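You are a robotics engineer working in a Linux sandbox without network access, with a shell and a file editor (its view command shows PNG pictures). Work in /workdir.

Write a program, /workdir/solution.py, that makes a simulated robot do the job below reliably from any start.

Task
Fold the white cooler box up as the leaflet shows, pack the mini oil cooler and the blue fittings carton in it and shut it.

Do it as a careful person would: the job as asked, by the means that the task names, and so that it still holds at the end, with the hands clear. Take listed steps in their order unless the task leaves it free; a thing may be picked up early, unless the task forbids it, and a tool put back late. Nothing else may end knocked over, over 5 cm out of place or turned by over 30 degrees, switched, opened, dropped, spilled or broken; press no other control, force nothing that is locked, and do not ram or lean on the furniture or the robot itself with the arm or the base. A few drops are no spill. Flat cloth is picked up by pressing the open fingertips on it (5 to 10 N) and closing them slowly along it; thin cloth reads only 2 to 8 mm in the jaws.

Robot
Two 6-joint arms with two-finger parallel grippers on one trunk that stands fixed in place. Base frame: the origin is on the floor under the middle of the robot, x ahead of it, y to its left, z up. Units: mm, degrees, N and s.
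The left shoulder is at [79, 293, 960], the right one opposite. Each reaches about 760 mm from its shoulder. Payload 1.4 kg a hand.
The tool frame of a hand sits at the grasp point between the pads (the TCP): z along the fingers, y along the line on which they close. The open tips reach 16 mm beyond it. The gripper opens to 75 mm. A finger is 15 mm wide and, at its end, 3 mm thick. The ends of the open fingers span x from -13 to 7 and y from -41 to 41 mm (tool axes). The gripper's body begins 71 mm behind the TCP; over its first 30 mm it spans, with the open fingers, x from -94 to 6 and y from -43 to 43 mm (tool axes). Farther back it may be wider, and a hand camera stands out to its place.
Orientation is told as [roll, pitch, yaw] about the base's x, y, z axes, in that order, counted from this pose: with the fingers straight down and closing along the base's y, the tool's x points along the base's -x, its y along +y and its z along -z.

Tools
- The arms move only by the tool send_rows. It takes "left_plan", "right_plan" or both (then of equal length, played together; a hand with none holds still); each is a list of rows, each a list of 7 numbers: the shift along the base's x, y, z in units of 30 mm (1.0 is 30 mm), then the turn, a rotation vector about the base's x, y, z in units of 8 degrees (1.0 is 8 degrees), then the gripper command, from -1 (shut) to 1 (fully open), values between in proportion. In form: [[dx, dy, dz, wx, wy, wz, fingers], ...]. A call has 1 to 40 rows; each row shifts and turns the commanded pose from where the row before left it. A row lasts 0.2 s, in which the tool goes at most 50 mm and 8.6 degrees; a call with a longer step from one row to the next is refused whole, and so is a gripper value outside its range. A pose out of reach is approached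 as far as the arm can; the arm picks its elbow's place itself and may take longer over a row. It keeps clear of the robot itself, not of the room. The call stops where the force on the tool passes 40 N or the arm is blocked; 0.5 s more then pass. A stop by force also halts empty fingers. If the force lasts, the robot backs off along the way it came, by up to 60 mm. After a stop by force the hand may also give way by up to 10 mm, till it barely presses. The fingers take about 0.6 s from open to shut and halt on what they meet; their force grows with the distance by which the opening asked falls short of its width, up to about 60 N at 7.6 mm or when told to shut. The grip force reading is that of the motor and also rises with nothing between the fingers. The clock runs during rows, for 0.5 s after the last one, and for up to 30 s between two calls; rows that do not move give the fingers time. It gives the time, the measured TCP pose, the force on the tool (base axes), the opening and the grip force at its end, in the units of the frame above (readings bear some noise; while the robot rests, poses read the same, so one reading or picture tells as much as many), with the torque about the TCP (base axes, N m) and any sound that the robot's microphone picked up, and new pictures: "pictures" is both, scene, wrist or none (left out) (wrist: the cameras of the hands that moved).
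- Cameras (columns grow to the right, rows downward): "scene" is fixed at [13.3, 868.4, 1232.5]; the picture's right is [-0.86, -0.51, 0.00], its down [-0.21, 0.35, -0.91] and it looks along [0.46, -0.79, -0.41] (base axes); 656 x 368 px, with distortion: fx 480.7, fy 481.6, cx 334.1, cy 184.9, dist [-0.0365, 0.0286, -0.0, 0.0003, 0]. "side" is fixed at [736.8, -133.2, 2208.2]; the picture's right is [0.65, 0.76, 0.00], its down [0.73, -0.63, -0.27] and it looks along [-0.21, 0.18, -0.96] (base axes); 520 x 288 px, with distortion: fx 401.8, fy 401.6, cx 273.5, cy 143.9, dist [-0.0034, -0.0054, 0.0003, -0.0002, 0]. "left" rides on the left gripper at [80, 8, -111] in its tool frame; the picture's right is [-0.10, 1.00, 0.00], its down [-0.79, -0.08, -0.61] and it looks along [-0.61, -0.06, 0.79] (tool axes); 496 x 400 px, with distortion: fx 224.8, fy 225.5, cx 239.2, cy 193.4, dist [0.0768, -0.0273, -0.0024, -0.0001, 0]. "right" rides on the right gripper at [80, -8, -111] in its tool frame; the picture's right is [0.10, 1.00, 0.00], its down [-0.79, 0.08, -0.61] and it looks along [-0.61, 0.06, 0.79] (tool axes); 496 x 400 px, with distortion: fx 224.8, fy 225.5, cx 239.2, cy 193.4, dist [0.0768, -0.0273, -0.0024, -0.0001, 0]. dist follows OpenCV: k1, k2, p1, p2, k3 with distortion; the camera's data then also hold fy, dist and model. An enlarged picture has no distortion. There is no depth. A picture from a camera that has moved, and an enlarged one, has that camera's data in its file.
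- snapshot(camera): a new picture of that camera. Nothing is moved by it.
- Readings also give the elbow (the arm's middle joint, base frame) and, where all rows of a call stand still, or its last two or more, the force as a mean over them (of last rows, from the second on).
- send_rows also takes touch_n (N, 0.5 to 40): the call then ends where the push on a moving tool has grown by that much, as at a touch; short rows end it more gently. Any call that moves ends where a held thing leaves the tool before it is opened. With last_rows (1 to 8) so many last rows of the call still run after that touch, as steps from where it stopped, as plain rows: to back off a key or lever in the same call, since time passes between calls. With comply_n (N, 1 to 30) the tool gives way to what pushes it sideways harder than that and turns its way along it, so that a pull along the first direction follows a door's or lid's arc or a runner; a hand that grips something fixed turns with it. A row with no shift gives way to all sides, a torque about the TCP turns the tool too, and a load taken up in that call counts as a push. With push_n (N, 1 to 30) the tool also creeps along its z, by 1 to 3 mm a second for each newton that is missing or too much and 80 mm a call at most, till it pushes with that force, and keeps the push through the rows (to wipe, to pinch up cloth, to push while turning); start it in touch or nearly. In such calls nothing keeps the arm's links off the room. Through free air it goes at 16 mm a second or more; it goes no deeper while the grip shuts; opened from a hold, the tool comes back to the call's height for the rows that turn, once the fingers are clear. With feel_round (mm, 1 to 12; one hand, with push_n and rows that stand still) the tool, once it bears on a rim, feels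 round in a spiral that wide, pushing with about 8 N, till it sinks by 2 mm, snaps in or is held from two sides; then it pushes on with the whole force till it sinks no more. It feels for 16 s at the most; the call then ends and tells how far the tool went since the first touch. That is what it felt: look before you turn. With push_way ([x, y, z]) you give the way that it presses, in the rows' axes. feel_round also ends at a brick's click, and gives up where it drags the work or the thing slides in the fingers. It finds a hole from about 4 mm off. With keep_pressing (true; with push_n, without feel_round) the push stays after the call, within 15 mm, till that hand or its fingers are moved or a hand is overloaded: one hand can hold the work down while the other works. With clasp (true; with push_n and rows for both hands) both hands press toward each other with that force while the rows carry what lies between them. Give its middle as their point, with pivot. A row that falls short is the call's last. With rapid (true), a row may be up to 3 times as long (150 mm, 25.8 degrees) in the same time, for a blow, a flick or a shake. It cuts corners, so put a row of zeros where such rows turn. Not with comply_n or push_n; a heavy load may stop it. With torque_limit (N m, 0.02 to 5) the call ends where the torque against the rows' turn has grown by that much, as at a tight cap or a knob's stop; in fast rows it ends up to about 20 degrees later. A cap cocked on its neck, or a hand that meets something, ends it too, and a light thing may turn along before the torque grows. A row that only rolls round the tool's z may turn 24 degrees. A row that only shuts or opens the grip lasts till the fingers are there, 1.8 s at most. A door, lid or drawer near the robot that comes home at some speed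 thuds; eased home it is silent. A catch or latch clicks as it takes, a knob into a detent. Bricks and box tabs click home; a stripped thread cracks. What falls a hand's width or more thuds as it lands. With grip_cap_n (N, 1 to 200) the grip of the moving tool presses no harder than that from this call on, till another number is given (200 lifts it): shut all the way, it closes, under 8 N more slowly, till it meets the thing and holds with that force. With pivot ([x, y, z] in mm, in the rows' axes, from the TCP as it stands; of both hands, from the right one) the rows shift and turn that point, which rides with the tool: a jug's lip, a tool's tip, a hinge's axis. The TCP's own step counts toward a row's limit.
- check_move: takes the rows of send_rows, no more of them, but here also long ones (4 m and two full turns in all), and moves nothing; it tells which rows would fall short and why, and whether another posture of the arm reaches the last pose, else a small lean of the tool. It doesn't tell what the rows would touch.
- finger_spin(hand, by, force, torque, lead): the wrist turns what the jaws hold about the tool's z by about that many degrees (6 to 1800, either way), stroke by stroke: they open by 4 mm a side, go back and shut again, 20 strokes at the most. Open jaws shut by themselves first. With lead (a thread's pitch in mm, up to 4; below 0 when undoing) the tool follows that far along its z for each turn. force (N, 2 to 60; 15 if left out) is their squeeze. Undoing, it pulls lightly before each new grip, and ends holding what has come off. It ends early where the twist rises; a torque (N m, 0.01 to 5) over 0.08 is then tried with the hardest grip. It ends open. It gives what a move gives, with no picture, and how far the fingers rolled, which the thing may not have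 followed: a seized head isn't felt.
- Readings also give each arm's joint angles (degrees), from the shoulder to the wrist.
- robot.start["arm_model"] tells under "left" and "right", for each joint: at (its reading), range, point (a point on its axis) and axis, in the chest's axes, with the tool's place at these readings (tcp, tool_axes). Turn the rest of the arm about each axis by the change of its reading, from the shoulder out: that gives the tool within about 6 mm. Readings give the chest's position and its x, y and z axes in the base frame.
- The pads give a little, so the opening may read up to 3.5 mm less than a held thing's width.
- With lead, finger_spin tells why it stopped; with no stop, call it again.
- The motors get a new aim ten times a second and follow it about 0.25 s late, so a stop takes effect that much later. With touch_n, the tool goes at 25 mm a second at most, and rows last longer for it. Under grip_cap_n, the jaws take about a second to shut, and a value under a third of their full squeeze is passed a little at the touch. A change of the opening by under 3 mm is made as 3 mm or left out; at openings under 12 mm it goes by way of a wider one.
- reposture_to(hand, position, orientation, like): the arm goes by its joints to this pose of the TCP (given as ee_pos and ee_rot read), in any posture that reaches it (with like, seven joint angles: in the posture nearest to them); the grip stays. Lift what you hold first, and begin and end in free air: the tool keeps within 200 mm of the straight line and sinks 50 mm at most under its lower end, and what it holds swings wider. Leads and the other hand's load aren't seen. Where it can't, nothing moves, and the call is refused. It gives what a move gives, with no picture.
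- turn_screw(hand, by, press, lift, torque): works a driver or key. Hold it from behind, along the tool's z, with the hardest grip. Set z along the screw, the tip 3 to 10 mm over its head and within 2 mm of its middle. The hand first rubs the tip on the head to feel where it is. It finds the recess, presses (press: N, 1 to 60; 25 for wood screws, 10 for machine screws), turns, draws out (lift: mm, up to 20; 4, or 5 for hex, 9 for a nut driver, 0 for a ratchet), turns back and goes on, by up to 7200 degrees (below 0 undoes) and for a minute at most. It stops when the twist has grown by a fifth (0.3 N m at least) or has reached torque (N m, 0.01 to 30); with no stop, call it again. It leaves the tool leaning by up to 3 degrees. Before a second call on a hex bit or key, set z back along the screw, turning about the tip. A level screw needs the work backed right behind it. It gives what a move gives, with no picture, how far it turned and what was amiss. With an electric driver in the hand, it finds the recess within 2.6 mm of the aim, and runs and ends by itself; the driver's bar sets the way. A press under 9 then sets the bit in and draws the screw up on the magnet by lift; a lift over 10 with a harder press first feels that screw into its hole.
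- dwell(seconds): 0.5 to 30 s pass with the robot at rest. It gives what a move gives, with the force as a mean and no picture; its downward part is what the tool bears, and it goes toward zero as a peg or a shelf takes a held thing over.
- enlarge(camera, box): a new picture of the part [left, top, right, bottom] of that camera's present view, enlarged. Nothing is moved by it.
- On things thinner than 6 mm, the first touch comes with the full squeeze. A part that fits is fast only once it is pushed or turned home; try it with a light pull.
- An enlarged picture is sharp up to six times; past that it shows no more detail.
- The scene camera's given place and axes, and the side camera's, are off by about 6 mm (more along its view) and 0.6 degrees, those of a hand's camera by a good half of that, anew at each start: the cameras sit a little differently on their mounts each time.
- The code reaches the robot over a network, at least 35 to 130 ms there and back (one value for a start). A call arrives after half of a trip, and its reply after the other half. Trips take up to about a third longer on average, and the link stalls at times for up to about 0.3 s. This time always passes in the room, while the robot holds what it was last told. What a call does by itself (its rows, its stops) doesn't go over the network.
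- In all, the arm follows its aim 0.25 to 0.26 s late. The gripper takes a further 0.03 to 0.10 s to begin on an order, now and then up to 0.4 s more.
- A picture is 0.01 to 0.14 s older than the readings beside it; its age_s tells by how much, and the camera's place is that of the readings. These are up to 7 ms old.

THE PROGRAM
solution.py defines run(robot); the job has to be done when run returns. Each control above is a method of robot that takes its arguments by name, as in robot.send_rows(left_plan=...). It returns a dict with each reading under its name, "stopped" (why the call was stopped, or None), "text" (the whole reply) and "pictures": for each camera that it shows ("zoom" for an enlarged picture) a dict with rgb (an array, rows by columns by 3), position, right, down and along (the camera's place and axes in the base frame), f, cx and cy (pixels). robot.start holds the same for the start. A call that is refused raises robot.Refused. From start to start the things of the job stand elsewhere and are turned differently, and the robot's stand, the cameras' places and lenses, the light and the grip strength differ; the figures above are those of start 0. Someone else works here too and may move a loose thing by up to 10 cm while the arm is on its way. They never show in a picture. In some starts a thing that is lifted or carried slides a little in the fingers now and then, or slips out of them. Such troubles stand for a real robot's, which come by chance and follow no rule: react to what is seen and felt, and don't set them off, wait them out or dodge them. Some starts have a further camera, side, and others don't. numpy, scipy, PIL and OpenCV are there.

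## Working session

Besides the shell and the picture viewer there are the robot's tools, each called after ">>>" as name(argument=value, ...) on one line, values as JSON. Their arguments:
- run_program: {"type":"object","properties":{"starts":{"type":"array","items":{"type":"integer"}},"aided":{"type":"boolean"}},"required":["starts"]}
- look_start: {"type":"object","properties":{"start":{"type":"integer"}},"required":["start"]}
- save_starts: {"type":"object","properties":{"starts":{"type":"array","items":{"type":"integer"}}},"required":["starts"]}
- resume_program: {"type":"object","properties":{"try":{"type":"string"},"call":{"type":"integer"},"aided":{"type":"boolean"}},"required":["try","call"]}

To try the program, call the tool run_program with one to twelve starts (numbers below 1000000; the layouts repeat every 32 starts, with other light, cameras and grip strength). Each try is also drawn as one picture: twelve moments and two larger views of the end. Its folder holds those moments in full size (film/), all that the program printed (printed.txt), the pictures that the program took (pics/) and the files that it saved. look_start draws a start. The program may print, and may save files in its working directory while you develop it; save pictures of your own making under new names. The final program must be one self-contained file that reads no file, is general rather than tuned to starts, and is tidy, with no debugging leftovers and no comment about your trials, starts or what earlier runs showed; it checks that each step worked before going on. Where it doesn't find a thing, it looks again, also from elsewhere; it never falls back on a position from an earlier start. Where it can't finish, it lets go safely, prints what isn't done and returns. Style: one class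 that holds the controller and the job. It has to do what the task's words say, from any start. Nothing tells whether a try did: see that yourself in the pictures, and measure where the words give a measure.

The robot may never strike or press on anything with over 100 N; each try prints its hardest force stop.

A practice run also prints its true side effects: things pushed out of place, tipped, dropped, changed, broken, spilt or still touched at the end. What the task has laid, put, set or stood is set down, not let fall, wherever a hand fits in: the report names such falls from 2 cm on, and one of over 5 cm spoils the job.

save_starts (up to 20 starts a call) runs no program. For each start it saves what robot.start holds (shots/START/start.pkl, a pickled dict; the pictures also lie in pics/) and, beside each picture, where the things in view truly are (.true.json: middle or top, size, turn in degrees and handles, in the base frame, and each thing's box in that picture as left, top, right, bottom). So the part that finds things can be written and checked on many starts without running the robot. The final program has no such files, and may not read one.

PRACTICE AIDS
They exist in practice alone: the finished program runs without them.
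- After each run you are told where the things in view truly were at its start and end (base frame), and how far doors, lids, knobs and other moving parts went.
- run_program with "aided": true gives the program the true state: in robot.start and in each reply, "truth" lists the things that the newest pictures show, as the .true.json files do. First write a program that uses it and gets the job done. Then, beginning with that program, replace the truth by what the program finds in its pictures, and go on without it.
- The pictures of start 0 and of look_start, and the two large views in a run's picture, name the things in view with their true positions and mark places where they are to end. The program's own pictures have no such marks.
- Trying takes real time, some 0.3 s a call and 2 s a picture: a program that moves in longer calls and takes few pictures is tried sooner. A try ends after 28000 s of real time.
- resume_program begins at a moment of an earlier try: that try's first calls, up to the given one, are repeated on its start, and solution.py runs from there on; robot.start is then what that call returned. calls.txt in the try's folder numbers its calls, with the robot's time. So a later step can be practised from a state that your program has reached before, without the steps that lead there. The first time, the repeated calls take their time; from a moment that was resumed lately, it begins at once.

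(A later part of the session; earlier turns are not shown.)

```bash
cd /workdir; ls; ls dev src; wc -l src/*; cat src/a_geo.py
```

```text
dev
pics
runs
shots
solution.py
src
start0
dev:
__pycache__
aid.py
base.py
blk.py
build.py
built.py
cal.pkl
ctl.py
dry.py
dry2.py
dv.py
e1.py
e2.py
e3.py
e4.py
e5.py
e6.py
e7.py
e8.py
ed.py
fold.py
geo.py
goods.py
job.py
lay.py
lg.py
m1.png
m2.png
map.py
map2.py
map3.py
map4.py
map5.py
map6.py
map7.py
model.pkl
mont.py
ortho.png
ortho.py
s2.sh
st.sh
t1.py
t2.py
t3.py
t3b.py
t4.py
t5.py
t6.py
t7.py
t8.py
tr.sh
v1.py
v2.py
v3.py
v4.py
vw.py

src:
a_geo.py
b_const.py
c_head.py
d_see.py
e_move.py
f_plan.py
g_steps.py
h_job.py
  319 src/a_geo.py
   51 src/b_const.py
   14 src/c_head.py
  178 src/d_see.py
  106 src/e_move.py
   61 src/f_plan.py
  240 src/g_steps.py
  135 src/h_job.py
 1104 total
"""Folds the flat blank into a box as its leaflet shows, packs the cooler and the carton, and shuts the lid.

Lengths are in mm, angles in degrees and forces in N. A pose is a 4 x 4 matrix. The box's own frame lies
in the middle of its base, with x towards its right side and y towards its lid.
"""
import itertools
import re
from collections import ChainMap,Counter
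from contextlib import suppress
from functools import lru_cache,partial
from operator import itemgetter
from types import SimpleNamespace

import cv2
import numpy as np
from scipy.spatial.transform import Rotation

# ---- Geometry

UP=np.array([0,0,1.])
ZERO=np.zeros(3)
def unit(v):
    v=np.asarray(v,float); return v/np.sqrt(v@v)
def norm(v): return np.linalg.norm(v,axis=-1)
def cross(a,b): return np.array([a[1]*b[2]-a[2]*b[1],a[2]*b[0]-a[0]*b[2],a[0]*b[1]-a[1]*b[0]])
def cos_sin(angle): return np.cos(np.radians(angle)),np.sin(np.radians(angle))
def tan(angle): return np.tan(np.radians(angle))
def ramp(value,low,high): return np.clip((value-low)/(high-low),0,1)
def rot(vector): return cv2.Rodrigues(np.radians(np.asarray(vector,float)))[0]
def rotvec(R): return np.degrees(Rotation.from_matrix(R).as_rotvec())
def TF(R,p):
    T=np.eye(4); T[:3,:3]=R; T[:3,3]=p; return T
def shift(p): return TF(np.eye(3),p)
def inv(T): return TF(T[:3,:3].T,-T[:3,:3].T@T[:3,3])
def at(T,points): return np.asarray(points,float)@T[:3,:3].T+T[:3,3]
def about(point,vector):
    R=rot(vector); return TF(R,point-R@point)
def twist(x): return TF(rot(x[3:]),x[:3])
def untwist(T): return np.r_[T[:3,3],rotvec(T[:3,:3])]
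def apart(A,B):
    """The distance and the angle between two poses."""
    return norm(A[:3,3]-B[:3,3]),norm(rotvec(A[:3,:3]@B[:3,:3].T))
def blend(A,B,t): return TF(rot(rotvec(B[:3,:3]@A[:3,:3].T)*t)@A[:3,:3],A[:3,3]*(1-t)+B[:3,3]*t)
def axes(z,x):
    z=unit(z); x=unit(x-z*(z@x)); return np.array([x,cross(z,x),z]).T
def distances(A,B): return np.sqrt(np.maximum((A*A).sum(1)[:,None]+(B*B).sum(1)-2*A@B.T,0))

# ---- The robot

HANDS=('left','right')
OTHER={'left':'right','right':'left'}
SIDE={'left':1,'right':-1}
SHOULDER={h:np.array([60,SIDE[h]*300,960.]) for h in HANDS}
JOINT_AXIS=np.array([[0,0,1],[0,1,0],[0,1,0],[0,1,0],[0,0,-1],[1,0,0.]])
JOINT_POINT=np.array([[0,0,0],[20,0,0],[20,0,264],[265,0,324],[339,0,324],[339,0,324.]])
JOINT_ZERO=np.array([0,0,90,0,90,0.])
JOINT_SIGN={'left':np.array([-1,1,1,1,-1,-1.]),'right':np.ones(6)}
JOINT_LOW=np.array([-148,-88,2,-88,2,-118.])
JOINT_HIGH=np.array([173,118,175,88,178,118.])
STIFFNESS=np.array([80,80,80,10,10,10.])  # N m per radian
FRICTION=np.array([.25,.85,.55,.55,.5,.4])  # degrees by which a joint trails its command
TRAVEL=108  # how far a command may lie beyond the tool
LINK_MASS=np.array([0,1.4,1.,.45,.4,.6])
LINK_MIDDLE=np.array([[0,0,0],[20,0,130],[140,0,324],[320,0,340],[370,0,324],[410,0,324.]])
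SCREW=np.array([np.block([[np.cross(np.eye(3),a),np.cross(p,a)[:,None]],[np.zeros(4)]]) for a,p in zip(JOINT_AXIS,JOINT_POINT)])
TOOL=TF([[0,0,1],[0,1,0],[-1,0,0]],(505.3,0,280))
DOWN=np.diag([-1.,1,-1])
TIP=np.array([0,0,16.])
# Spheres (x, y, z, radius) round a finger, the hand and the links.
FINGER=np.array([(0,2,5,9),(-10,5,-18,16),(-22,10,-45,23)])
PALM=np.array([(x,y*side,z,27) for x,y,z in((-15,22,-85),(-70,22,-85),(-44,40,-105)) for side in(1,-1)]+[(-44,0,-135,38),(82,0,-113,24),(35,0,-118,14)])
ARM=np.array([(339,0,324,43),(339,0,380,40),(300,0,385,40),(265,0,324,50),(210,0,324,46),(150,0,324,41),(90,0,320,41.)])
ARM_LINK=[4,3,3,3,2,2,2]
def links(hand,q):
    a=np.radians((q-JOINT_ZERO)*JOINT_SIGN[hand])[:,None,None]; L=np.eye(4)+np.sin(a)*SCREW+(1-np.cos(a))*(SCREW@SCREW); L[0,:3,3]+=SHOULDER[hand]
    for j in range(1,6): L[j]=L[j-1]@L[j]
    return L
def on_links(L,points): return np.einsum('jab,jb->ja',L[:,:3,:3],points)+L[:,:3,3]
def joint_axes(hand,L): return np.einsum('jab,jb->aj',L[:,:3,:3],JOINT_AXIS)*JOINT_SIGN[hand]
def fk(hand,q): return links(hand,q)[5]@TOOL
def ik(hand,T):
    """The joint angles for a tool pose, or None if it is too far away."""
    R=T[:3,:3]; wrist=T[:3,3]-166.3*R[:,2]-44*R[:,0]-SHOULDER[hand]; swing=np.arctan2(wrist[1],wrist[0])
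    M=rot(-UP*np.degrees(swing))@R@TOOL[:3,:3].T; yaw=np.arcsin(np.clip(-M[1,0],-1,1)); pitch=(np.arctan2(-M[2,0],M[0,0])+np.pi/2)%(2*np.pi)-np.pi/2
    M=(rot([0,np.degrees(pitch),0])@rot(-UP*np.degrees(yaw))).T@M
    out,up=np.hypot(*wrist[:2])-20-74*np.cos(pitch),wrist[2]+74*np.sin(pitch); upper,fore=264,np.hypot(245,60)
    cosine=(out**2+up**2-upper**2-fore**2)/(2*upper*fore)
    if abs(cosine)>1: return None
    bend=np.arccos(cosine); shoulder=np.arctan2(out,up)-np.arctan2(fore*np.sin(bend),upper+fore*cosine); elbow=bend-np.arctan2(245,60)
    return np.degrees([swing,shoulder,elbow,pitch-shoulder-elbow,yaw,np.arctan2(M[2,1],M[1,1])])*JOINT_SIGN[hand]+JOINT_ZERO
def weight_torques(hand,q):
    L=links(hand,q); a=joint_axes(hand,L); outer=lambda v:np.cumsum(v[::-1],0)[::-1]
    lever=outer(on_links(L,LINK_MIDDLE)*LINK_MASS[:,None])-on_links(L,JOINT_POINT)*outer(LINK_MASS)[:,None]
    return -9.81e-3*(lever[:,1]*a[0]-lever[:,0]*a[1])
def jacobian(hand,q,point):
    L=links(hand,q); a=joint_axes(hand,L)
    return np.vstack([cross(a,(at(L[5]@TOOL,point)-on_links(L,JOINT_POINT)).T)/1000,a])
def strain(hand,q,point,force,moment=ZERO):
    """How far the soft joints' command has to lie beyond them to exert a force."""
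    return np.degrees(jacobian(hand,q,point).T@np.r_[force,moment]/STIFFNESS)
def yielding(hand,q,key):
    """The strain for a key's force and moment, within the travel that a command has."""
    give=strain(hand,q,key.contact,key.force,key.moment); return give*min(1,TRAVEL/(apart(fk(hand,q+give),fk(hand,q))[0]+1))
def row_between(A,B): return np.r_[(B[:3,3]-A[:3,3])/30,rotvec(B[:3,:3]@A[:3,:3].T)/8]
def slack(q): return min((q-JOINT_LOW).min(),(JOINT_HIGH-q).min(),q[2]-18)
def spheres(hand,q,width):
    L=links(hand,q); finger=FINGER+(0,width/2,0,0); S=np.vstack([finger,finger*(1,-1,1,1),PALM]); S[:,:3]=at(L[5]@TOOL,S[:,:3])
    return np.vstack([S,np.c_[on_links(L[ARM_LINK],ARM[:,:3]),ARM[:,3]]])
def gap(A,B): return (distances(A[:,:3],B[:,:3])-A[:,None,3]-B[:,3]).min()
def off_platform(S): return (np.hypot(np.maximum(S[:,0]-160,0),np.maximum(S[:,2]-845,0))-S[:,3]).min()
@lru_cache
def skin(width):
    """Points on the hand's outline, in the tool frame."""
    finger=np.vstack([np.linspace(a,b,7) for a,b in(((6.5,3,16),(6.5,21,-50)),((-5,3,16),(-75,10,-55)),((0,3,16),(-35,18,-55)))])+(0,width/2,0)
    body=[(x,y,z) for x in(6,-27,-60,-94) for y,z in((15,-71),(45,-71),(67,-95))]
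    half=np.vstack([finger,body,[(104,8,-115),(82,20,-95),(-44,50,-160),(6,0,-160),(-94,0,-160)]]); return np.vstack([half,half*(1,-1,1)])
def clearance(T,width,points):
    """About how far the nearest of these points is from the hand."""
    x,y,z=at(inv(T),points).T; y=abs(y); depth=16-z; thick=3+.16*depth+.2*np.clip(depth-25,0,40)
    finger=np.max([-depth,depth-87,x-6.5,(-5-depth-x)*.7,width/2-y,y-width/2-thick],0); body=np.max([z+71,-200-z,x-6.5,-94-x,y-np.clip(-26-z,45,67)],0)
    camera=np.sqrt((x-np.clip(x,0,82))**2+y**2+(z+113)**2)-np.where(x>55,24,12)
    return min(finger.min(),body.min(),camera.min())
def tool_pose(reading,hand): return TF(Rotation.from_euler('xyz',reading[hand+'_ee_rot'],degrees=True).as_matrix()@DOWN,reading[hand+'_ee_pos'])
def pose(point,R,contact=TIP):
    """The tool pose with these axes that has its contact point at a given place."""
    return TF(R,np.asarray(point,float)-R@contact)
def corner(R,way):
    """The point of the shut fingertips that lies foremost along a direction."""
    corners=np.array([(x,y,15.5) for x in(5.5,-4) for y in(2.5,-2.5)]); lead=corners@R.T@way; weight=np.exp((lead-lead.max())/.7)
    return weight@corners/weight.sum()
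def leading(R,way,depth):
    """The tip, set forward to where the shut fingers meet an edge that they push along a direction, so far up."""
    corners=np.array([(x,y*(3+.16*d),-d) for d in(0,depth) for x in(6.5,-5-d) for y in(1,-1)]); way=R.T@way
    return TIP+way*(corners@way).max()
def leaning(hand,point,lean,roll=0,swing=0):
    """Tool axes for work at a point, with the fingers leaning away from the shoulder."""
    out=rot(UP*swing)@unit((point-SHOULDER[hand])*(1,1,0)); cos,sin=cos_sin(lean)
    return axes(out*sin-UP*cos,-out)@rot(UP*roll)
def raised(hand,T,height):
    """A pose above another, leaning as much more as the arm needs to get there."""
    tip=at(T,TIP)+UP*height; axis=unit(cross(tip-SHOULDER[hand],UP))
    for lean in range(0,60,3):
        goal=pose(tip,rot(axis*lean)@T[:3,:3]); q=ik(hand,goal)
        if q is not None and q[2]>34 and q[3]>-84: return goal
    return shift(UP*height)@T
PARK={h:pose((370,SIDE[h]*320,900),DOWN) for h in HANDS}
LOOKOUTS=[{h:pose((x,SIDE[h]*y,z),axes((tan(ahead),-SIDE[h]*tan(inward),-1),(-1,0,0))@rot(UP*SIDE[h]*roll)) for h in HANDS}
          for x,y,z,ahead,inward,roll in((315,170,980,0,4,0),(330,170,980,0,-4,-70),(400,200,1030,15,6,-12),(380,290,970,4,6,50))]
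class Key:
    """A wanted tool pose with an opening, and the force and moment that its contact point is to exert (if firm, in full)."""
    def __init__(s,T,force=ZERO,width=0,contact=TIP,rows=1,moment=ZERO,shut=False,firm=False):
        s.T,s.width,s.rows,s.shut,s.firm=T,width,rows,shut,firm; s.force,s.contact,s.moment=np.array([force,contact,moment],float)
    def but(s,**changes): return Key(**{**vars(s),'rows':1,**changes})
    def slack(s,**changes): return s.but(force=ZERO,moment=ZERO,**changes)
    def towards(s,goal,t):
        mixed={n:getattr(s,n)*(1-t)+getattr(goal,n)*t for n in('force','width','contact','moment')}
        return Key(blend(s.T,goal.T,t),shut=goal.shut,**mixed)
def pressing(point,R,force=ZERO,**more):
    """A key that has the lowest corner of the shut fingertips at a point."""
    contact=corner(R,-UP); return Key(pose(point,R,contact),force,0,contact,**more)
def touch_down(key): return [key.slack(T=shift(UP*14)@key.T),key.but(force=-1.5*UP,rows=4),key.but(rows=3)]
def bearable(hand,key,press):
    """The downward force, up to the one wanted, that the soft joints give within their travel."""
    q=ik(hand,key.T)
    if q is None: return 0
    give=apart(fk(hand,q+strain(hand,q,key.contact,-20*UP)),key.T)[0]/20
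    return min(press,(TRAVEL+4)/give,13000/norm((key.T[:3,3]-SHOULDER[hand])[:2]))
def variants(make,*arguments,**choices):
    """All ways of calling make, as (cost, call). Each choice maps its values to what they cost."""
    found=[]
    for combination in itertools.product(*(choice.items() for choice in choices.values())):
        values,costs=zip(*combination); found.append((sum(costs),partial(make,*arguments,**dict(zip(choices,values)))))
    return found
def spread(cost,*values):
    """A choice between zero and these values both ways, at a cost for each unit."""
    return {0:0,**{value*sign:value*cost for value in values for sign in(1,-1)}}
EITHER={1:0,-1:0}
def label(hand,make): return str((hand,make.func.__name__,make.args,make.keywords))
class Trouble(Exception):
    """A step did not go as planned and is to be tried again."""
class Slipped(Trouble):
    """What the fingers held has left them."""
class NoRoom(Trouble):
    """No posture has room for a step."""
class Unfinished(Exception):
    """The job can't go on."""

# ---- The blank and the goods

TABLE=740.
# Panel: (parent, a point on the crease, the way out across it). RS is the right side, RF and RB its front and
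# back ears, RW the lid's right wing (L: left), FW the front wall, WT the wall top, IW the inner wall, BW the
# back wall and TK the tuck flap.
HINGE={'RS':(None,(91.5,0),(1,0)),'LS':(None,(-91.5,0),(-1,0)),
 'RF':('RS',(115,-68.2),(0,-1)),'RB':('RS',(115,68.2),(0,1)),'LF':('LS',(-115,-68.2),(0,-1)),'LB':('LS',(-115,68.2),(0,1)),
 'FW':(None,(0,-71.6),(0,-1)),'WT':('FW',(0,-116.7),(0,-1)),'IW':('WT',(0,-123.5),(0,-1)),
 'BW':(None,(0,71.5),(0,1)),'LID':('BW',(0,116.5),(0,1)),'RW':('LID',(87.1,195),(1,0)),'LW':('LID',(-87.1,195),(-1,0)),'TK':('LID',(0,249.7),(0,1))}
PANELS=[None,*HINGE]
def mirror(outline): return [(-x,y) for x,y in outline[::-1]]
def whole(half): return half+mirror(half)
SHAPE={None:whole([(91.5,-71.6),(91.5,71.5)]),'RS':[(91.5,-68.2),(136.5,-68.2),(136.5,68.2),(91.5,68.2)],
 'RF':[(95,-127),(124.4,-127),(134.4,-107),(134.4,-68.2),(95,-68.2)],'RB':[(95,68.2),(134.4,68.2),(134.4,101),(124.3,120.4),(95,120.4)],
 'FW':whole([(92.9,-116.7),(92.9,-71.6)]),'WT':whole([(88.4,-123.5),(88.4,-116.7)]),'IW':whole([(85.4,-166.6),(88.3,-123.5)]),
 'BW':whole([(92.9,71.5),(92.9,116.5)]),'LID':whole([(87.1,116.5),(87.1,249.7)]),'TK':whole([(81.5,249.7),(70,286)]),
 'RW':[(87.1,123.3),(94.4,124.7),(100.2,128.3),(109,137.3),(116.3,148.7),(123.8,163.5),(123.8,228.2),(87.1,243)]}
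SHAPE.update({'L'+part:mirror(SHAPE['R'+part]) for part in'SFBW'})
TAB=[(35.3,-169.6),(65.5,-169.6),(68,-166.6),(33,-166.6)]
SLOT=[(31.7,-68),(69,-68),(69,-62.7),(31.7,-62.7)]
# Convex pieces as (panel, outline, whether its faces are white).
PIECES=[(n,SHAPE[n],True) for n in PANELS]+[('IW',TAB,True),('IW',mirror(TAB),True),(None,SLOT,False),(None,mirror(SLOT),False)]
MIDDLE=shift((0,55,0))
# Card springs back, so each flap is bent this far and held so many seconds. The tuck flap is to stay sprung, which holds the lid shut.
OVERBEND={'RS':150,'LS':150,'RW':160,'LW':160,'TK':98}
HOLD={'RS':25,'LS':25,'RW':6,'LW':6,'TK':1}
# The folds that stay once the tabs are home, those of the shut lid, and those in which each ends if that fails.
LOCKED={'FW':90,'WT':80,'IW':99,'RS':89,'LS':89,'RF':90,'LF':90}
UNROLLED=[{'FW':50,'WT':38,'IW':inner} for inner in(10,25,40,55,70)]
SHUT={'BW':88,'LID':93,'TK':86}
AJAR={'BW':87,'LID':80,'TK':90}
SPRUNG=[{'BW':48,'LID':lid,'TK':54} for lid in(20,30,40)]
SPAN={'RS':48,'LS':48,'RW':20,'LW':20,'TK':30,'WT':22}
# Places (x, y, yaw) of the box at which the arms reach what each part of the job needs.
FOR_SIDE={'RS':[(365,30,-55),(355,75,-50),(380,215,-105),(355,-10,-62)],'LS':[(365,150,-90),(375,215,-80),(375,90,-102),(428,-20,-46)]}
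FOR_FRONT=[(360,10,8),(352,35,9)]
FOR_WINGS=[(530,0,50),(535,25,53),(528,70,54),(535,110,58)]
FOR_LID=[(410,10,10),(410,50,10)]
COOLER,CARTON='mini oil cooler','blue fittings carton'
SIZE={COOLER:(140,48,26),CARTON:(80,34,26)}
BERTH={COOLER:shift((0,25,1.5)),CARTON:shift((-25,-28,1.5))}
def lying(x,y,yaw,z=TABLE+1.5): return TF(rot(UP*yaw),(x,y,z))
def between(box,goal,t): return blend(box@MIDDLE,goal@MIDDLE,t)@inv(MIDDLE)
def planar(T): return np.array([T[0,3],T[1,3],np.degrees(np.arctan2(T[1,0],T[0,0]))])
def chain(name): return [] if name is None else chain(HINGE[name][0])+[name]
def crease(name):
    """A point on a crease, the way out across it and its axis, in the flat blank."""
    _,point,out=HINGE[name]; out=np.r_[out,0.]; return np.r_[point,0.],out,cross(out,UP)
def flap_length(name):
    """How far a flap reaches from its crease; the wall top counts as one flap with the inner wall."""
    point,out,_=crease(name); return max((np.array(SHAPE['IW' if name=='WT' else name])-point[:2])@out[:2])
def panel(name,folds):
    """Where a panel of the flat blank goes when the creases are bent by these angles."""
    if name is None: return np.eye(4)
    point,_,axis=crease(name); return panel(HINGE[name][0],folds)@about(point,axis*folds.get(name,0))
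def borders(outline):
    """Start, end and outward normal of each of an outline's edges."""
    corners=np.pad(np.array(outline,float),((0,0),(0,1)))
    return [(a,b,unit(cross(b-a,UP))) for a,b in zip(corners,np.roll(corners,-1,0))]
def rim(outline,step): return np.vstack([np.linspace(a,b,int(norm(b-a)/step)+1,endpoint=False) for a,b,_ in borders(outline)])
def rectangle(length,width): return whole([(length/2,-width/2),(length/2,width/2)])
RIM={n:rim(SHAPE[n],9) for n in PANELS}
def cloud(folds,names=PANELS): return np.vstack([at(panel(n,folds),RIM[n]) for n in names])
def is_crease(name,a,b):
    joined=[crease(n) for n in HINGE if name in(n,HINGE[n][0])]
    return any(abs((a-point)@out)+abs((b-point)@out)<.5 for point,out,_ in joined)
def slabs():
    """The planes that bound each piece, and whether they show white."""
    planes=np.tile([0,0,1.,-99],(len(PIECES),10,1)); white=np.zeros(planes.shape[:2],bool)
    for i,(name,outline,card) in enumerate(PIECES):
        half=1.5 if card else 1.6; faces=[((0,0,1,-half),card),((0,0,-1,-half),card)]
        faces+=[((*out,-out@a),card and is_crease(name,a,b)) for a,b,out in borders(outline)]
        planes[i,:len(faces)],white[i,:len(faces)]=zip(*faces)
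    return planes,white
def edges():
    """Points along the cut edges and the creases' outsides: their places, outward normals and panels."""
    found=[]
    for name,outline,_ in PIECES:
        for a,b,out in borders(outline):
            step,faces=(8,[-1.5]) if is_crease(name,a,b) else(5,[1.5,-1.5]); count=int((norm(b-a)-1)/step)
            found+=[(a+(b-a)*(i+.5)/count+UP*z,out,PANELS.index(name)) for i in range(count) for z in faces]
    return map(np.array,zip(*found))
PLANES,PLANE_WHITE=slabs()
EDGE,EDGE_OUT,EDGE_PANEL=edges()
PIECE_PANEL=[PANELS.index(name) for name,_,_ in PIECES]
MOVES=np.array([[hinge in chain(name) for hinge in HINGE] for name in PANELS])
def cast(frames,eye,rays):
    """How far rays go before they meet the box, and whether they meet white card there."""
    local=np.linalg.inv(frames)[PIECE_PANEL]; planes=(PLANES@local).astype('f4')
    height=planes@np.r_[eye,1].astype('f4'); slope=planes[...,:3]@rays.T.astype('f4'); reach=-height[...,None]/np.where(slope==0,1e-9,slope)
    enter=np.where(slope<0,reach,0); near=enter.max(1); near[near>np.where(slope<0,np.inf,reach).min(1)]=np.inf
    piece,ray=near.argmin(0),np.arange(len(rays)); depth=near[piece,ray]
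    return depth,PLANE_WHITE[piece,enter[piece,:,ray].argmax(1)]&np.isfinite(depth)

# ---- Pictures

def camera_pose(camera): return TF(np.c_[camera['right'],camera['down'],camera['along']],camera['position'])
def project(camera,points):
    z=np.maximum(points[...,2],1); x,y=points[...,0]/z,points[...,1]/z
    if 'dist' in camera:
        k1,k2,p1,p2,k3=map(float,camera['dist']); r2=np.minimum(x*x+y*y,2.6); scale=1+r2*(k1+r2*(k2+r2*k3))
        x,y=x*scale+2*p1*x*y+p2*(r2+2*x*x),y*scale+p1*(r2+2*y*y)+2*p2*x*y
    return np.stack([camera['cx']+camera['f']*x,camera['cy']+camera.get('fy',camera['f'])*y],-1)
def gradient(camera,points):
    """How the pixels of points in the camera's frame move with them."""
    return np.stack([project(camera,points+step)-project(camera,points-step) for step in np.eye(3)*.5],-1)
def sample(image,pixels):
    flat=pixels.reshape(-1,2).astype('f4'); padded=np.pad(flat,((0,1024-len(flat)%1024),(0,0))).reshape(-1,1024,2)
    return cv2.remap(image,padded,None,cv2.INTER_LINEAR).ravel()[:len(flat)].reshape(pixels.shape[:-1])
def fill(image,pixels,value=1): cv2.fillConvexPoly(image,cv2.convexHull(np.clip(pixels,-9999,9999).round().astype('i4')),value)
def grown(mask,radius): return cv2.dilate(mask.astype('u1'),cv2.getStructuringElement(cv2.MORPH_ELLIPSE,(2*radius+1,)*2))>0
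def hand_mask(camera,tool,width):
    """The pixels that a hand covers in its own camera, given the tool's pose in that camera."""
    mask=np.zeros(camera['rgb'].shape[:2],'u1'); knuckle=[(6.5,0,-10),(6.5,7,-10),(-30,0,-10),(-30,5,-10)]
    for side,part in itertools.product((1,-1),([(6.5,0,16),(-5,0,16),(6.5,3,16),(-5,3,16)],[(6.5,0,-62),(6.5,23,-62),(6.5,23,-48),(-94,0,-62),(-94,10,-62)])):
        fill(mask,project(camera,at(tool,(np.array(knuckle+part)+(0,width/2,0))*(1,side,1))))
    fill(mask,project(camera,at(tool,list(itertools.product((6,-94),(-60,60),(-60,-100))))))
    return mask
def colours(rgb,card):
    """How much each pixel looks like card, wood and so on, given the colour that card has in this camera."""
    rgb=cv2.GaussianBlur((rgb/card).astype('f4'),(0,0),.7)
    r,g,b=np.moveaxis(rgb+.03,2,0); warm,red=np.log(r/b),np.log(r/g); least=rgb.min(2); white=np.maximum(least-.8*(rgb.max(2)-least),0)
    return {'white':white,'card':ramp(white,.22,.42),'wood':ramp(warm,.25,.4)*ramp(red,.08,.16)*ramp(red,.8,.6)*ramp(red/np.maximum(warm,.1),.25,.33),
            'blue':ramp(-warm,.45,.85),'red':ramp(red,.65,1.),'dark':ramp(rgb.max(2),.36,.18)*ramp(abs(warm),.6,.35),'grey':ramp(abs(warm),.42,.22)}
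def find_edges(image,pixels,normals,reach):
    """The best step from light to dark along each normal: its offset, and its contrast from 0 to 1."""
    steps=np.arange(-reach-2.5,reach+2.51,.5); values=sample(image,pixels[:,None]+normals[:,None]*steps[:,None])
    contrast=(values[:,:-8]-values[:,8:])/np.maximum(values[:,:-8],.25); fall=values[:,2:-6]-values[:,6:-2]; steps=steps[4:-4]
    peak=(fall[:,1:-1]>=fall[:,:-2])&(fall[:,1:-1]>fall[:,2:]); merit=peak*np.minimum(contrast[:,1:-1],.6)*np.exp(-(steps[1:-1]/(reach+1))**2)
    i,k=np.arange(len(pixels)),merit.argmax(1)+1; a,b,c=fall[i,k-1],fall[i,k],fall[i,k+1]
    return steps[k]+.5*np.clip(.5*(a-c)/np.minimum(a-2*b+c,-1e-6),-1,1),contrast[i,k]*peak[i,k-1]
```

```bash
cd /workdir; cat src/b_const.py src/c_head.py src/d_see.py
```

```text
# ---- What is estimated from the pictures

# Each arm has joint offsets, sag under its own weight, a tilt of its shoulder and an error in its camera's mount.
# SHAKE is the part of a camera's error that changes from picture to picture.
CAMERA={'left':slice(0,24),'right':slice(24,48),'scene':slice(48,54)}
CAMERAS,SHAKE,BOX,FOLDS=slice(0,54),slice(54,60),slice(60,63),slice(63,77)
DRIFT=.004
FOLD={name:FOLDS.start+i for i,name in enumerate(HINGE)}
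ARM_DOUBT=[1,1.5,1.5,2.5,1.5,1.5]+[.01,.15,.25,.5,.8,.01]+[3,3,3,.5,.5,.3]+[3,3,3,.3,.3,.3]
DOUBT=np.r_[ARM_DOUBT,ARM_DOUBT,[5]*3,[.5]*3,[.3]*3,[.08]*3,[300,300,180],[.2]*len(HINGE)]
BALL=np.array([unit(v) for v in itertools.product((-1,0,1),repeat=3) if any(v)])
def reckon(hand,q,error):
    """Where a tool truly is when its joints read q."""
    return shoulder_tilt(hand,error)@fk(hand,q+error[:6]+error[6:12]*weight_torques(hand,q))
def shoulder_tilt(hand,error): return shift(SHOULDER[hand])@twist(error[12:18])@shift(-SHOULDER[hand])
def around(centre,radius,step):
    """A grid of places round a pose."""
    offsets=np.arange(-radius,radius+.1,step); return centre[:3,3]+[(x,y,0) for x in offsets for y in offsets]
def hunt(view,probes,rate,places,guess,turn,step):
    """Tries a thing's probe points at these places, turned both ways from a guess; gives the best rating and pose."""
    best=(-np.inf,guess); seen=at(inv(view.eye),places).astype('f4')[:,None]; count=int(np.ceil(np.radians(turn)*norm(probes[:,:2]).max()/step))
    for angle in np.linspace(-turn,turn,2*count+1):
        R=guess[:3,:3]@rot(UP*angle); rating=rate(view,project(view.camera,seen+(probes@R.T@view.eye[:3,:3]).astype('f4')))
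        if rating.max()>best[0]: best=(rating.max(),TF(R,places[rating.argmax()]))
    return best
def vote(view,colour,pixels):
    """From -0.5 to 0.5 by how much the pixels have that colour; 0 where they are hidden."""
    return sample(view.votes[colour],pixels)
def on_top(xs,ys,z=26): return [(x,y,z) for x in xs for y in ys]
def rate_cooler(view,pixels):
    """Dark fins in a grey frame, between red caps."""
    fins,frame,caps=np.split(pixels,[15,33],1); mean=lambda colour,part:vote(view,colour,part).mean(1)
    return mean('dark',fins)-mean('dark',frame)+.4*mean('grey',frame)+.2*mean('red',caps)-.1
def rate_carton(view,pixels):
    """Blue inside its outline and none beside it."""
    inside,high,low=np.split(vote(view,'blue',pixels),3,1); return inside.mean(1)-np.minimum(high,low).mean(1)
def ring(length,width,z): return on_top((-27,-9,9,27),(-width,width),z)+on_top((-length,length),(-9,0,9),z)
LOOKS={COOLER:('dark',rate_cooler,np.array(on_top((-41,-20,0,20,41),(-13.5,0,13.5))+on_top((-25,25),(-21,-6.7,6.7,21))+on_top((-48,48),(-13.5,-4,0,4,13.5))+on_top((-66,66),(0,),17))),
       CARTON:('blue',rate_carton,np.array(ring(38,15,26)+ring(42,19,26)+ring(42,19,0)))}
CELL=5
CHART=np.stack(np.meshgrid(np.arange(140,860.,CELL),np.arange(-480,640.,CELL),[TABLE],indexing='ij'),-1)[:,:,0]
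def footprint(*parts):
    """The cells of the chart that the hulls of these sets of points cover."""
    mask=np.zeros(CHART.shape[:2],'u1')
    for points in parts: fill(mask,((points-CHART[0,0])/CELL)[:,1::-1])
    return mask>0
def box_footprint(box,folds): return footprint(*(at(box,cloud(folds,[n])) for n in PANELS))
def outline_of(name,T):
    """Points round and along the top of one of the goods."""
    length,width,height=SIZE[name]; return at(T,np.vstack([rim(rectangle(length,w),9) for w in(width,width/3)])+UP*height)
class Job:
    """The controller and the job."""
    def __init__(s,robot):
        s.robot=robot; s.last=dict(robot.start); s.clicks=0; s.tried=Counter()
        s.mounts={h:inv(tool_pose(s.last,h))@camera_pose(robot.start['pictures'][h]) for h in HANDS}
        s.card={}; s.goods={}; s.missing=set(); s.outcomes=[]; s.furniture=np.zeros((0,3))
        state=np.zeros(len(DOUBT)); state[BOX]=(450,50,0); s.covariance=np.diag(DOUBT**2); s.believe(state)
        s.commanded,s.key,s.pins={},{},{}; s.lag={h:np.zeros(6) for h in HANDS}; s.trail=dict.fromkeys(HANDS,FRICTION); s.load=None; s.anchor(*HANDS)
    def call(s,name,**arguments):
        reply=getattr(s.robot,name)(**arguments); s.last.update(reply); s.clicks+=str(reply.get('heard')).count('click')
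        return reply
    def width(s,hand): return s.last[hand+'_width']
    def on_box(s,*point): return at(s.box,point)
    def box_way(s,*vector): return s.box[:3,:3]@vector

    # ---- Seeing: one Kalman filter holds the arms' and cameras' errors, the box's pose and its folds

    def believe(s,state):
        box=lying(*state[BOX]); s.goods.update({name:box@inv(s.box)@T for name,T in s.goods.items() if s.boxed(name)})
        s.state=state; s.box=box; s.folds=dict(zip(HINGE,state[FOLDS]))
    def doubt(s,entries,amount):
        entries=np.arange(len(DOUBT))[entries]; s.covariance[entries,entries]+=np.square(amount)
    def expect(s,box=None,spread=35,**folds):
        """Notes what a step should have done to the box, leaving the pictures to tell."""
        state=s.state.copy(); s.doubt(BOX,(3,3,1.5)); s.doubt(FOLDS,2.*(abs(state[FOLDS])>5)*(np.diag(s.covariance)[FOLDS]<4**2))
        if box is not None: state[BOX]=planar(box); s.doubt(BOX,(25,25,8))
        for name,angle in{**(LOCKED if s.is_locked() else{}),**folds}.items():
            i=FOLD[name]; state[i]=angle; s.covariance[i]=s.covariance[:,i]=0; s.doubt(i,spread if name in folds else 1)
        s.believe(state)
    def unsure(s): return [n for n in HINGE if s.covariance[FOLD[n],FOLD[n]]>15**2]
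    def true_pose(s,hand): return reckon(hand,s.joints(hand),s.state[CAMERA[hand]])
    def joints(s,hand): return ik(hand,tool_pose(s.last,hand))
    def joints_for(s,hand,T):
        """What the joints have to read for the tool to truly be at T."""
        error=s.state[CAMERA[hand]]; q=ik(hand,inv(shoulder_tilt(hand,error))@T)
        return None if q is None else q-error[:6]-error[6:12]*weight_torques(hand,q-error[:6])
    def mount(s,hand,state): return s.mounts[hand]@twist(state[CAMERA[hand]][18:])
    def eye(s,view,state):
        error=state[CAMERA[view.name]]
        fixed=reckon(view.name,view.q,error)@s.mount(view.name,state) if view.name in HANDS else camera_pose(view.camera)@twist(error)
        return fixed@twist(state[SHAKE])
    def picture(s,name):
        camera=s.call('snapshot',camera=name)['pictures'][name]; view=SimpleNamespace(name=name,camera=camera); hidden=np.zeros(camera['rgb'].shape[:2],'u1')
        if name in HANDS:
            view.q=ik(name,camera_pose(camera)@inv(s.mounts[name])); hidden=hand_mask(camera,inv(s.mount(name,s.state)),s.width(name))
        view.eye=s.eye(view,s.state)
        for hand in set(HANDS)-{name}:
            arm=spheres(hand,s.joints(hand),s.width(hand))
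            for centre,radius in zip(at(inv(view.eye),arm[:,:3]),arm[:,3]):
                if centre[2]>max(radius,.5*norm(centre)-radius): fill(hidden,project(camera,centre+radius*BALL))
        view.seen=~grown(hidden,5); view.seen[[0,-1]]=view.seen[:,[0,-1]]=False; pale=camera['rgb'].min(2)*view.seen
        layers=colours(camera['rgb'],s.card.get(name,camera['rgb'][pale>=np.percentile(pale,97)].mean(0)))
        view.white=layers.pop('white'); view.votes={n:(layer-.5)*view.seen for n,layer in layers.items()}
        return view
    def frames(s,view,state):
        """The panels' poses in a camera's frame."""
        base=inv(s.eye(view,state))@lying(*state[BOX]); folds=dict(zip(HINGE,state[FOLDS]))
        return np.array([base@panel(n,folds) for n in PANELS])
    def features(s,view,state,panels):
        """The points of cut edges that should show white card on one side only, with normals away from it."""
        frames=s.frames(view,state); own=frames[EDGE_PANEL]; points=on_links(own,EDGE); pixels=project(view.camera,points)
        index=np.flatnonzero(panels[EDGE_PANEL]&(points[:,2]>40)&(sample(view.seen.astype('f4'),pixels)>.9))
        points,pixels=points[index],pixels[index]; slopes=gradient(view.camera,points)
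        along=np.einsum('nab,nbc,nc->na',slopes,own[index,:3,:3],np.cross(UP,EDGE_OUT[index])); normals=along[:,::-1]*(1,-1)/(norm(along)[:,None]+1e-9)
        pixel=np.einsum('nab,nb->na',np.linalg.pinv(slopes),normals)
        depth,white=(a.reshape(4,-1) for a in cast(frames,ZERO,np.vstack([points+pixel*n for n in(-2,-.4,.4,2)])))
        way=((np.array([1,1,-1,-1])@white)/2).astype(int)
        keep=(way!=0)&(depth[1:3].min(0)>1-5/norm(points))&(norm(along)*points[:,2]>.3*view.camera['f']); normals=normals*way[:,None]
        return index[keep],points[keep],pixels[keep],normals[keep]
    def sensitivity(s,view,state,panels,points,normals):
        """How far the pixels of points on these panels move along their normals with each entry of the state."""
        slopes=np.einsum('na,nab->nb',normals,gradient(view.camera,points)); J=np.zeros((len(points),len(DOUBT))); eye=s.eye(view,state); frames=s.frames(view,state)
        turning=lambda pivot,axis:np.radians(np.cross(points-pivot,slopes)@axis)
        J[:,SHAKE]=-np.c_[slopes,turning(ZERO,np.eye(3))]
        if not hasattr(view,'coupling'): view.coupling=np.array([untwist(inv(eye)@s.eye(view,state+step))*100 for step in np.eye(len(DOUBT))[CAMERA[view.name]]/100]).T
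        J[:,CAMERA[view.name]]=J[:,SHAKE]@view.coupling
        J[:,BOX]=np.c_[slopes@eye[:2,:3].T,turning(frames[0,:3,3],eye[2,:3])]
        for i,name in enumerate(HINGE):
            point,_,axis=crease(name); J[:,FOLD[name]]=turning(at(frames[i+1],point),frames[i+1,:3,:3]@axis)*MOVES[panels,i]
        return J
    def solve(s,state,J,offsets,scale):
        """The state and covariance that best explain measured offsets, with little heed to stray ones."""
        new=state
        for _ in range(4):
            weighted=J.T/(1+((offsets-J@(new-state))/scale)**2); covariance=np.linalg.solve(np.eye(len(DOUBT))+s.covariance@weighted@J,s.covariance)
            new=s.state+covariance@weighted@(offsets+J@(state-s.state))
        return new,(covariance+covariance.T)/2
    def accept(s,state,covariance):
        state[SHAKE]=covariance[SHAKE]=covariance[:,SHAKE]=0; s.covariance=covariance; s.doubt(SHAKE,DOUBT[SHAKE]); s.doubt(CAMERAS,DRIFT*DOUBT[CAMERAS]); s.believe(state)
    def align(s,view,state,hidden,reaches):
        """Draws the model's edges onto the picture's; gives the result and the share of edges that were met."""
        panels=np.array([not set(chain(n))&set(hidden) for n in PANELS])
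        for reach in reaches:
            index,points,pixels,normals=s.features(view,state,panels)
            if len(index)<20: return state,None,0
            offsets,contrast=find_edges(view.white,pixels,normals,reach); J=s.sensitivity(view,state,EDGE_PANEL[index],points,normals); found=contrast>.3
            state,covariance=s.solve(state,J[found],offsets[found],max(.7,reach/4))
        return state,covariance,np.mean(found&(abs(offsets)<1.5))
    def search(s,view,radius,turn):
        """The pose of the box at which its outline best fits the picture."""
        frames=np.array([panel(n,s.folds) for n in PANELS]); inside,outside=(on_links(frames[EDGE_PANEL],EDGE+EDGE_OUT*d) for d in(-8,8))
        eye=at(inv(s.box),view.eye[:3,3]); pairs=np.flatnonzero(np.isinf(cast(frames,eye,outside-eye)[0])); pairs=pairs[::len(pairs)//45+1]
        rate=lambda view,pixels:vote(view,'card',pixels)@np.repeat([1,-1],len(pairs))
        return hunt(view,np.vstack([inside[pairs],outside[pairs]])-MIDDLE[:3,3],rate,around(s.box@MIDDLE,radius,14),s.box,turn,14)[1]@inv(MIDDLE)
    def placed(s,view,box):
        """The likeliest state in which the picture would show the box as it would now at another pose."""
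        corners=np.repeat(rim(rectangle(200,200),999),2,0); wanted=project(view.camera,at(inv(view.eye)@box,corners)); normals=np.tile(np.eye(2),(4,1))
        state=s.state.copy(); state[BOX]=planar(box); state[BOX][2]-=360*round((state[BOX][2]-s.state[BOX][2])/360)
        for _ in range(2):
            points=at(s.frames(view,state)[0],corners); offsets=((wanted-project(view.camera,points))*normals).sum(1)
            state,_=s.solve(state,s.sensitivity(view,state,np.zeros(8,int),points,normals)/4,offsets/4,99)
        return state
    def rating(s,view,state,name=None):
        """By how many the points of a flap's edges, or of all, that show in a picture outnumber those that don't."""
        _,_,pixels,normals=s.features(view,state,np.array([name is None or name in chain(n) for n in PANELS]))
        offsets,contrast=find_edges(view.white,pixels,normals,2) if len(pixels) else(0,0)
        return np.sum(ramp(contrast,.15,.45)*ramp(np.abs(offsets),2.5,1)-.5)
    def scan(s,view,state,name):
        """A state with the angle of a fold at which its flap clearly fits the picture best, if there is one."""
        angles=np.arange(-2,116.,2); states=np.tile(state,(len(angles),1)); states[:,FOLD[name]]=angles
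        ratings=np.array([s.rating(view,state,name) for state in states]); best=ratings.argmax()
        return states[best] if ratings[best]>max(1,ratings[abs(angles-angles[best])>13].max())+2 else None
    def decide(s,views,outcomes):
        """Expects that one of these sets of folds which best fits the pictures."""
        s.expect(**outcomes[-1])
        for view in views: s.fit(view,60,15,scan=False)
        before=s.state,s.covariance; rated=[]
        for folds in outcomes:
            s.covariance=before[1].copy(); s.believe(before[0]); s.expect(spread=7,**folds)
            rated.append((sum(s.rating(view,s.align(view,s.state,s.unsure(),(14,10,7,4,2.5))[0]) for view in views),s.state,s.covariance))
        _,state,s.covariance=max(rated,key=itemgetter(0)); s.believe(state)
    def attempts(s,view,radius,turn):
        """Fits to a picture as (merit, state, covariance, covariance before); the more one bends the estimate, the less its merit."""
        def attempt(seed,handicap):
            state,covariance,met=s.align(view,seed,s.unsure(),(12,7,4,2.5,2.5)); change=state-s.state
            return met-handicap-max(0,change@np.linalg.solve(s.covariance,change)-25)/200,state,covariance,s.covariance
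        yield attempt(s.state,0)
        if not radius: return
        box=s.search(view,radius,turn); yield attempt(s.placed(view,box),0)
        s.covariance=s.covariance.copy(); s.doubt(BOX,(radius/2,radius/2,turn/2))
        for guess in(box,*(shift(offset)@s.box for offset in(ZERO,(18,0,0),(-18,0,0),(0,18,0),(0,-18,0)))): yield attempt(s.placed(view,guess),.1)
    def fit(s,view,radius=0,turn=0,scan=True):
        """Updates the estimate from a picture if the box is found in it, searching so far round if need be."""
        hidden=s.unsure(); best=(.55,None,None,s.covariance)
        for attempt in s.attempts(view,radius,turn):
            best=max(best,attempt,key=itemgetter(0))
            if best[0]>.75: break
        _,state,covariance,s.covariance=best
        if state is None: return False
        for name in s.unsure()*scan:
            scanned=s.scan(view,state,name)
            if scanned is not None: hidden.remove(name); state,covariance,_=s.align(view,scanned,hidden,(3,3,2.5))
        if covariance is None: return False
        view.eye=s.eye(view,state); s.accept(state,covariance)
        if view.name not in s.card:
            _,_,pixels,normals=s.features(view,state,np.ones(len(PANELS),bool)); s.card[view.name]=np.array([np.percentile(sample(c,pixels-4*normals),75) for c in cv2.split(view.camera['rgb'])])
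        return True
    def fit_fingers(s,hand):
        """Finds out from the open fingertips' outlines how the hand's camera sits."""
        outline=np.array([(6.5,6.3,-6),(6.5,3,16),(6.5,0,16),(-5,0,16),(-20,0,.5)]); shifts=np.array(list(itertools.product(range(-70,71,2),repeat=2)))
        ends=[(a+(b-a)*t,b-a) for a,b,count in zip(outline,outline[1:],(12,4,8,8)) for t in np.linspace(.15,.85,count)]; J=[]; offsets=[]
        for side in(1,-1):
            tool=inv(s.mount(hand,s.state)); points,along=np.swapaxes(ends,0,1); points=at(tool,(points+(0,s.width(hand)/2,0))*(1,side,1))
            x,y=project(s.robot.start['pictures'][hand],points[13]); camera=s.call('enlarge',camera=hand,box=[x-50,y-28,x+50,y+52])['pictures']['zoom']
            image=cv2.GaussianBlur(camera['rgb'][...,0].astype('f4'),(0,0),1.2); image/=np.percentile(image,80); pixels=project(camera,points); slopes=gradient(camera,points)
            along=np.einsum('nab,nb->na',slopes,along*(1,side,1)@tool[:3,:3].T); normals=side*along[:,::-1]*(1,-1)/norm(along)[:,None]
            outer,inner=(sample(image,pixels-normals*d+shifts[:,None]) for d in(4,-4)); best=shifts[np.clip((outer-inner)/(outer+.1),-.3,.3).sum(1).argmax()]
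            found,contrast=find_edges(image,pixels+best,normals,5); clear=contrast>.2
            if clear.mean()<.7 or clear[12:16].sum()<2: return False
            slopes=np.einsum('na,nab->nb',normals,slopes); rows=np.zeros((len(points),len(DOUBT))); rows[:,CAMERA[hand]][:,18:]=-np.c_[slopes,np.radians(np.cross(points,slopes))]
            J.append(rows[clear]); offsets.append((found+normals@best)[clear])
        J,offsets=np.vstack(J)/3,np.concatenate(offsets)/3; state,_=s.solve(s.state,J,offsets,99); offsets-=J@(state-s.state)
        if np.median(abs(offsets))>1: return False
        s.accept(*s.solve(state,J,offsets,1)); return True
    def spot(s,name,views,radius):
        """Finds one of the goods within a radius of where it was; says whether it did."""
        colour,rate,probes=LOOKS[name]; was=s.goods.get(name,lying(480,0,0,TABLE)); best=(.5,None)
        for view in views:
            places=around(was,radius,4); tops=project(view.camera,at(inv(view.eye),places+UP*26)); places=places[sample(grown(view.votes[colour]>0,3).astype('f4'),tops)>0]
            if len(places):
                _,guess=hunt(view,probes,rate,places,was,90 if radius>30 else 20,4); best=max(best,hunt(view,probes,rate,around(guess,5,1),guess,5,1),key=lambda found:found[0])
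        if best[1] is not None: s.goods[name]=best[1]
        return best[1] is not None
    def chart(s,views):
        """Maps the table's near and right edges and whatever else stands on it."""
        seen=lambda colour:np.array([vote(view,colour,project(view.camera,at(inv(view.eye),CHART))) for view in views])
        free=(seen('wood').max(0)>0)|grown(box_footprint(s.box,s.folds)|footprint(*(outline_of(*thing) for thing in s.goods.items())),3)
        free=grown(~grown(~grown(free,1),4),3); free=~grown(~grown(free,4),4); labels=cv2.connectedComponents(free.astype('u1'))[1]; free=labels==np.bincount(labels[free]).argmax()
        s.edges=np.array([CHART[(free.sum(1)>25).argmax(),0,0],CHART[0,(free.sum(0)>25).argmax(),1]])
        s.blocked=~free&(CHART[...,:2]>s.edges+15).all(2); s.blocked=grown(~grown(~s.blocked,3),3); low=CHART[s.blocked&grown(free,2)][::3]
        leaflet=grown(~grown(~(s.blocked&(seen('card').max(0)>0)),3),3); foot=[CHART[column.argmax(),j] for j,column in enumerate(leaflet.T) if column.any() and j%3==0]
        s.furniture=np.vstack([low+UP*15,low+UP*42,*(np.reshape(foot,(-1,3))+(.45*z,0,z) for z in range(60,200,25))])
```

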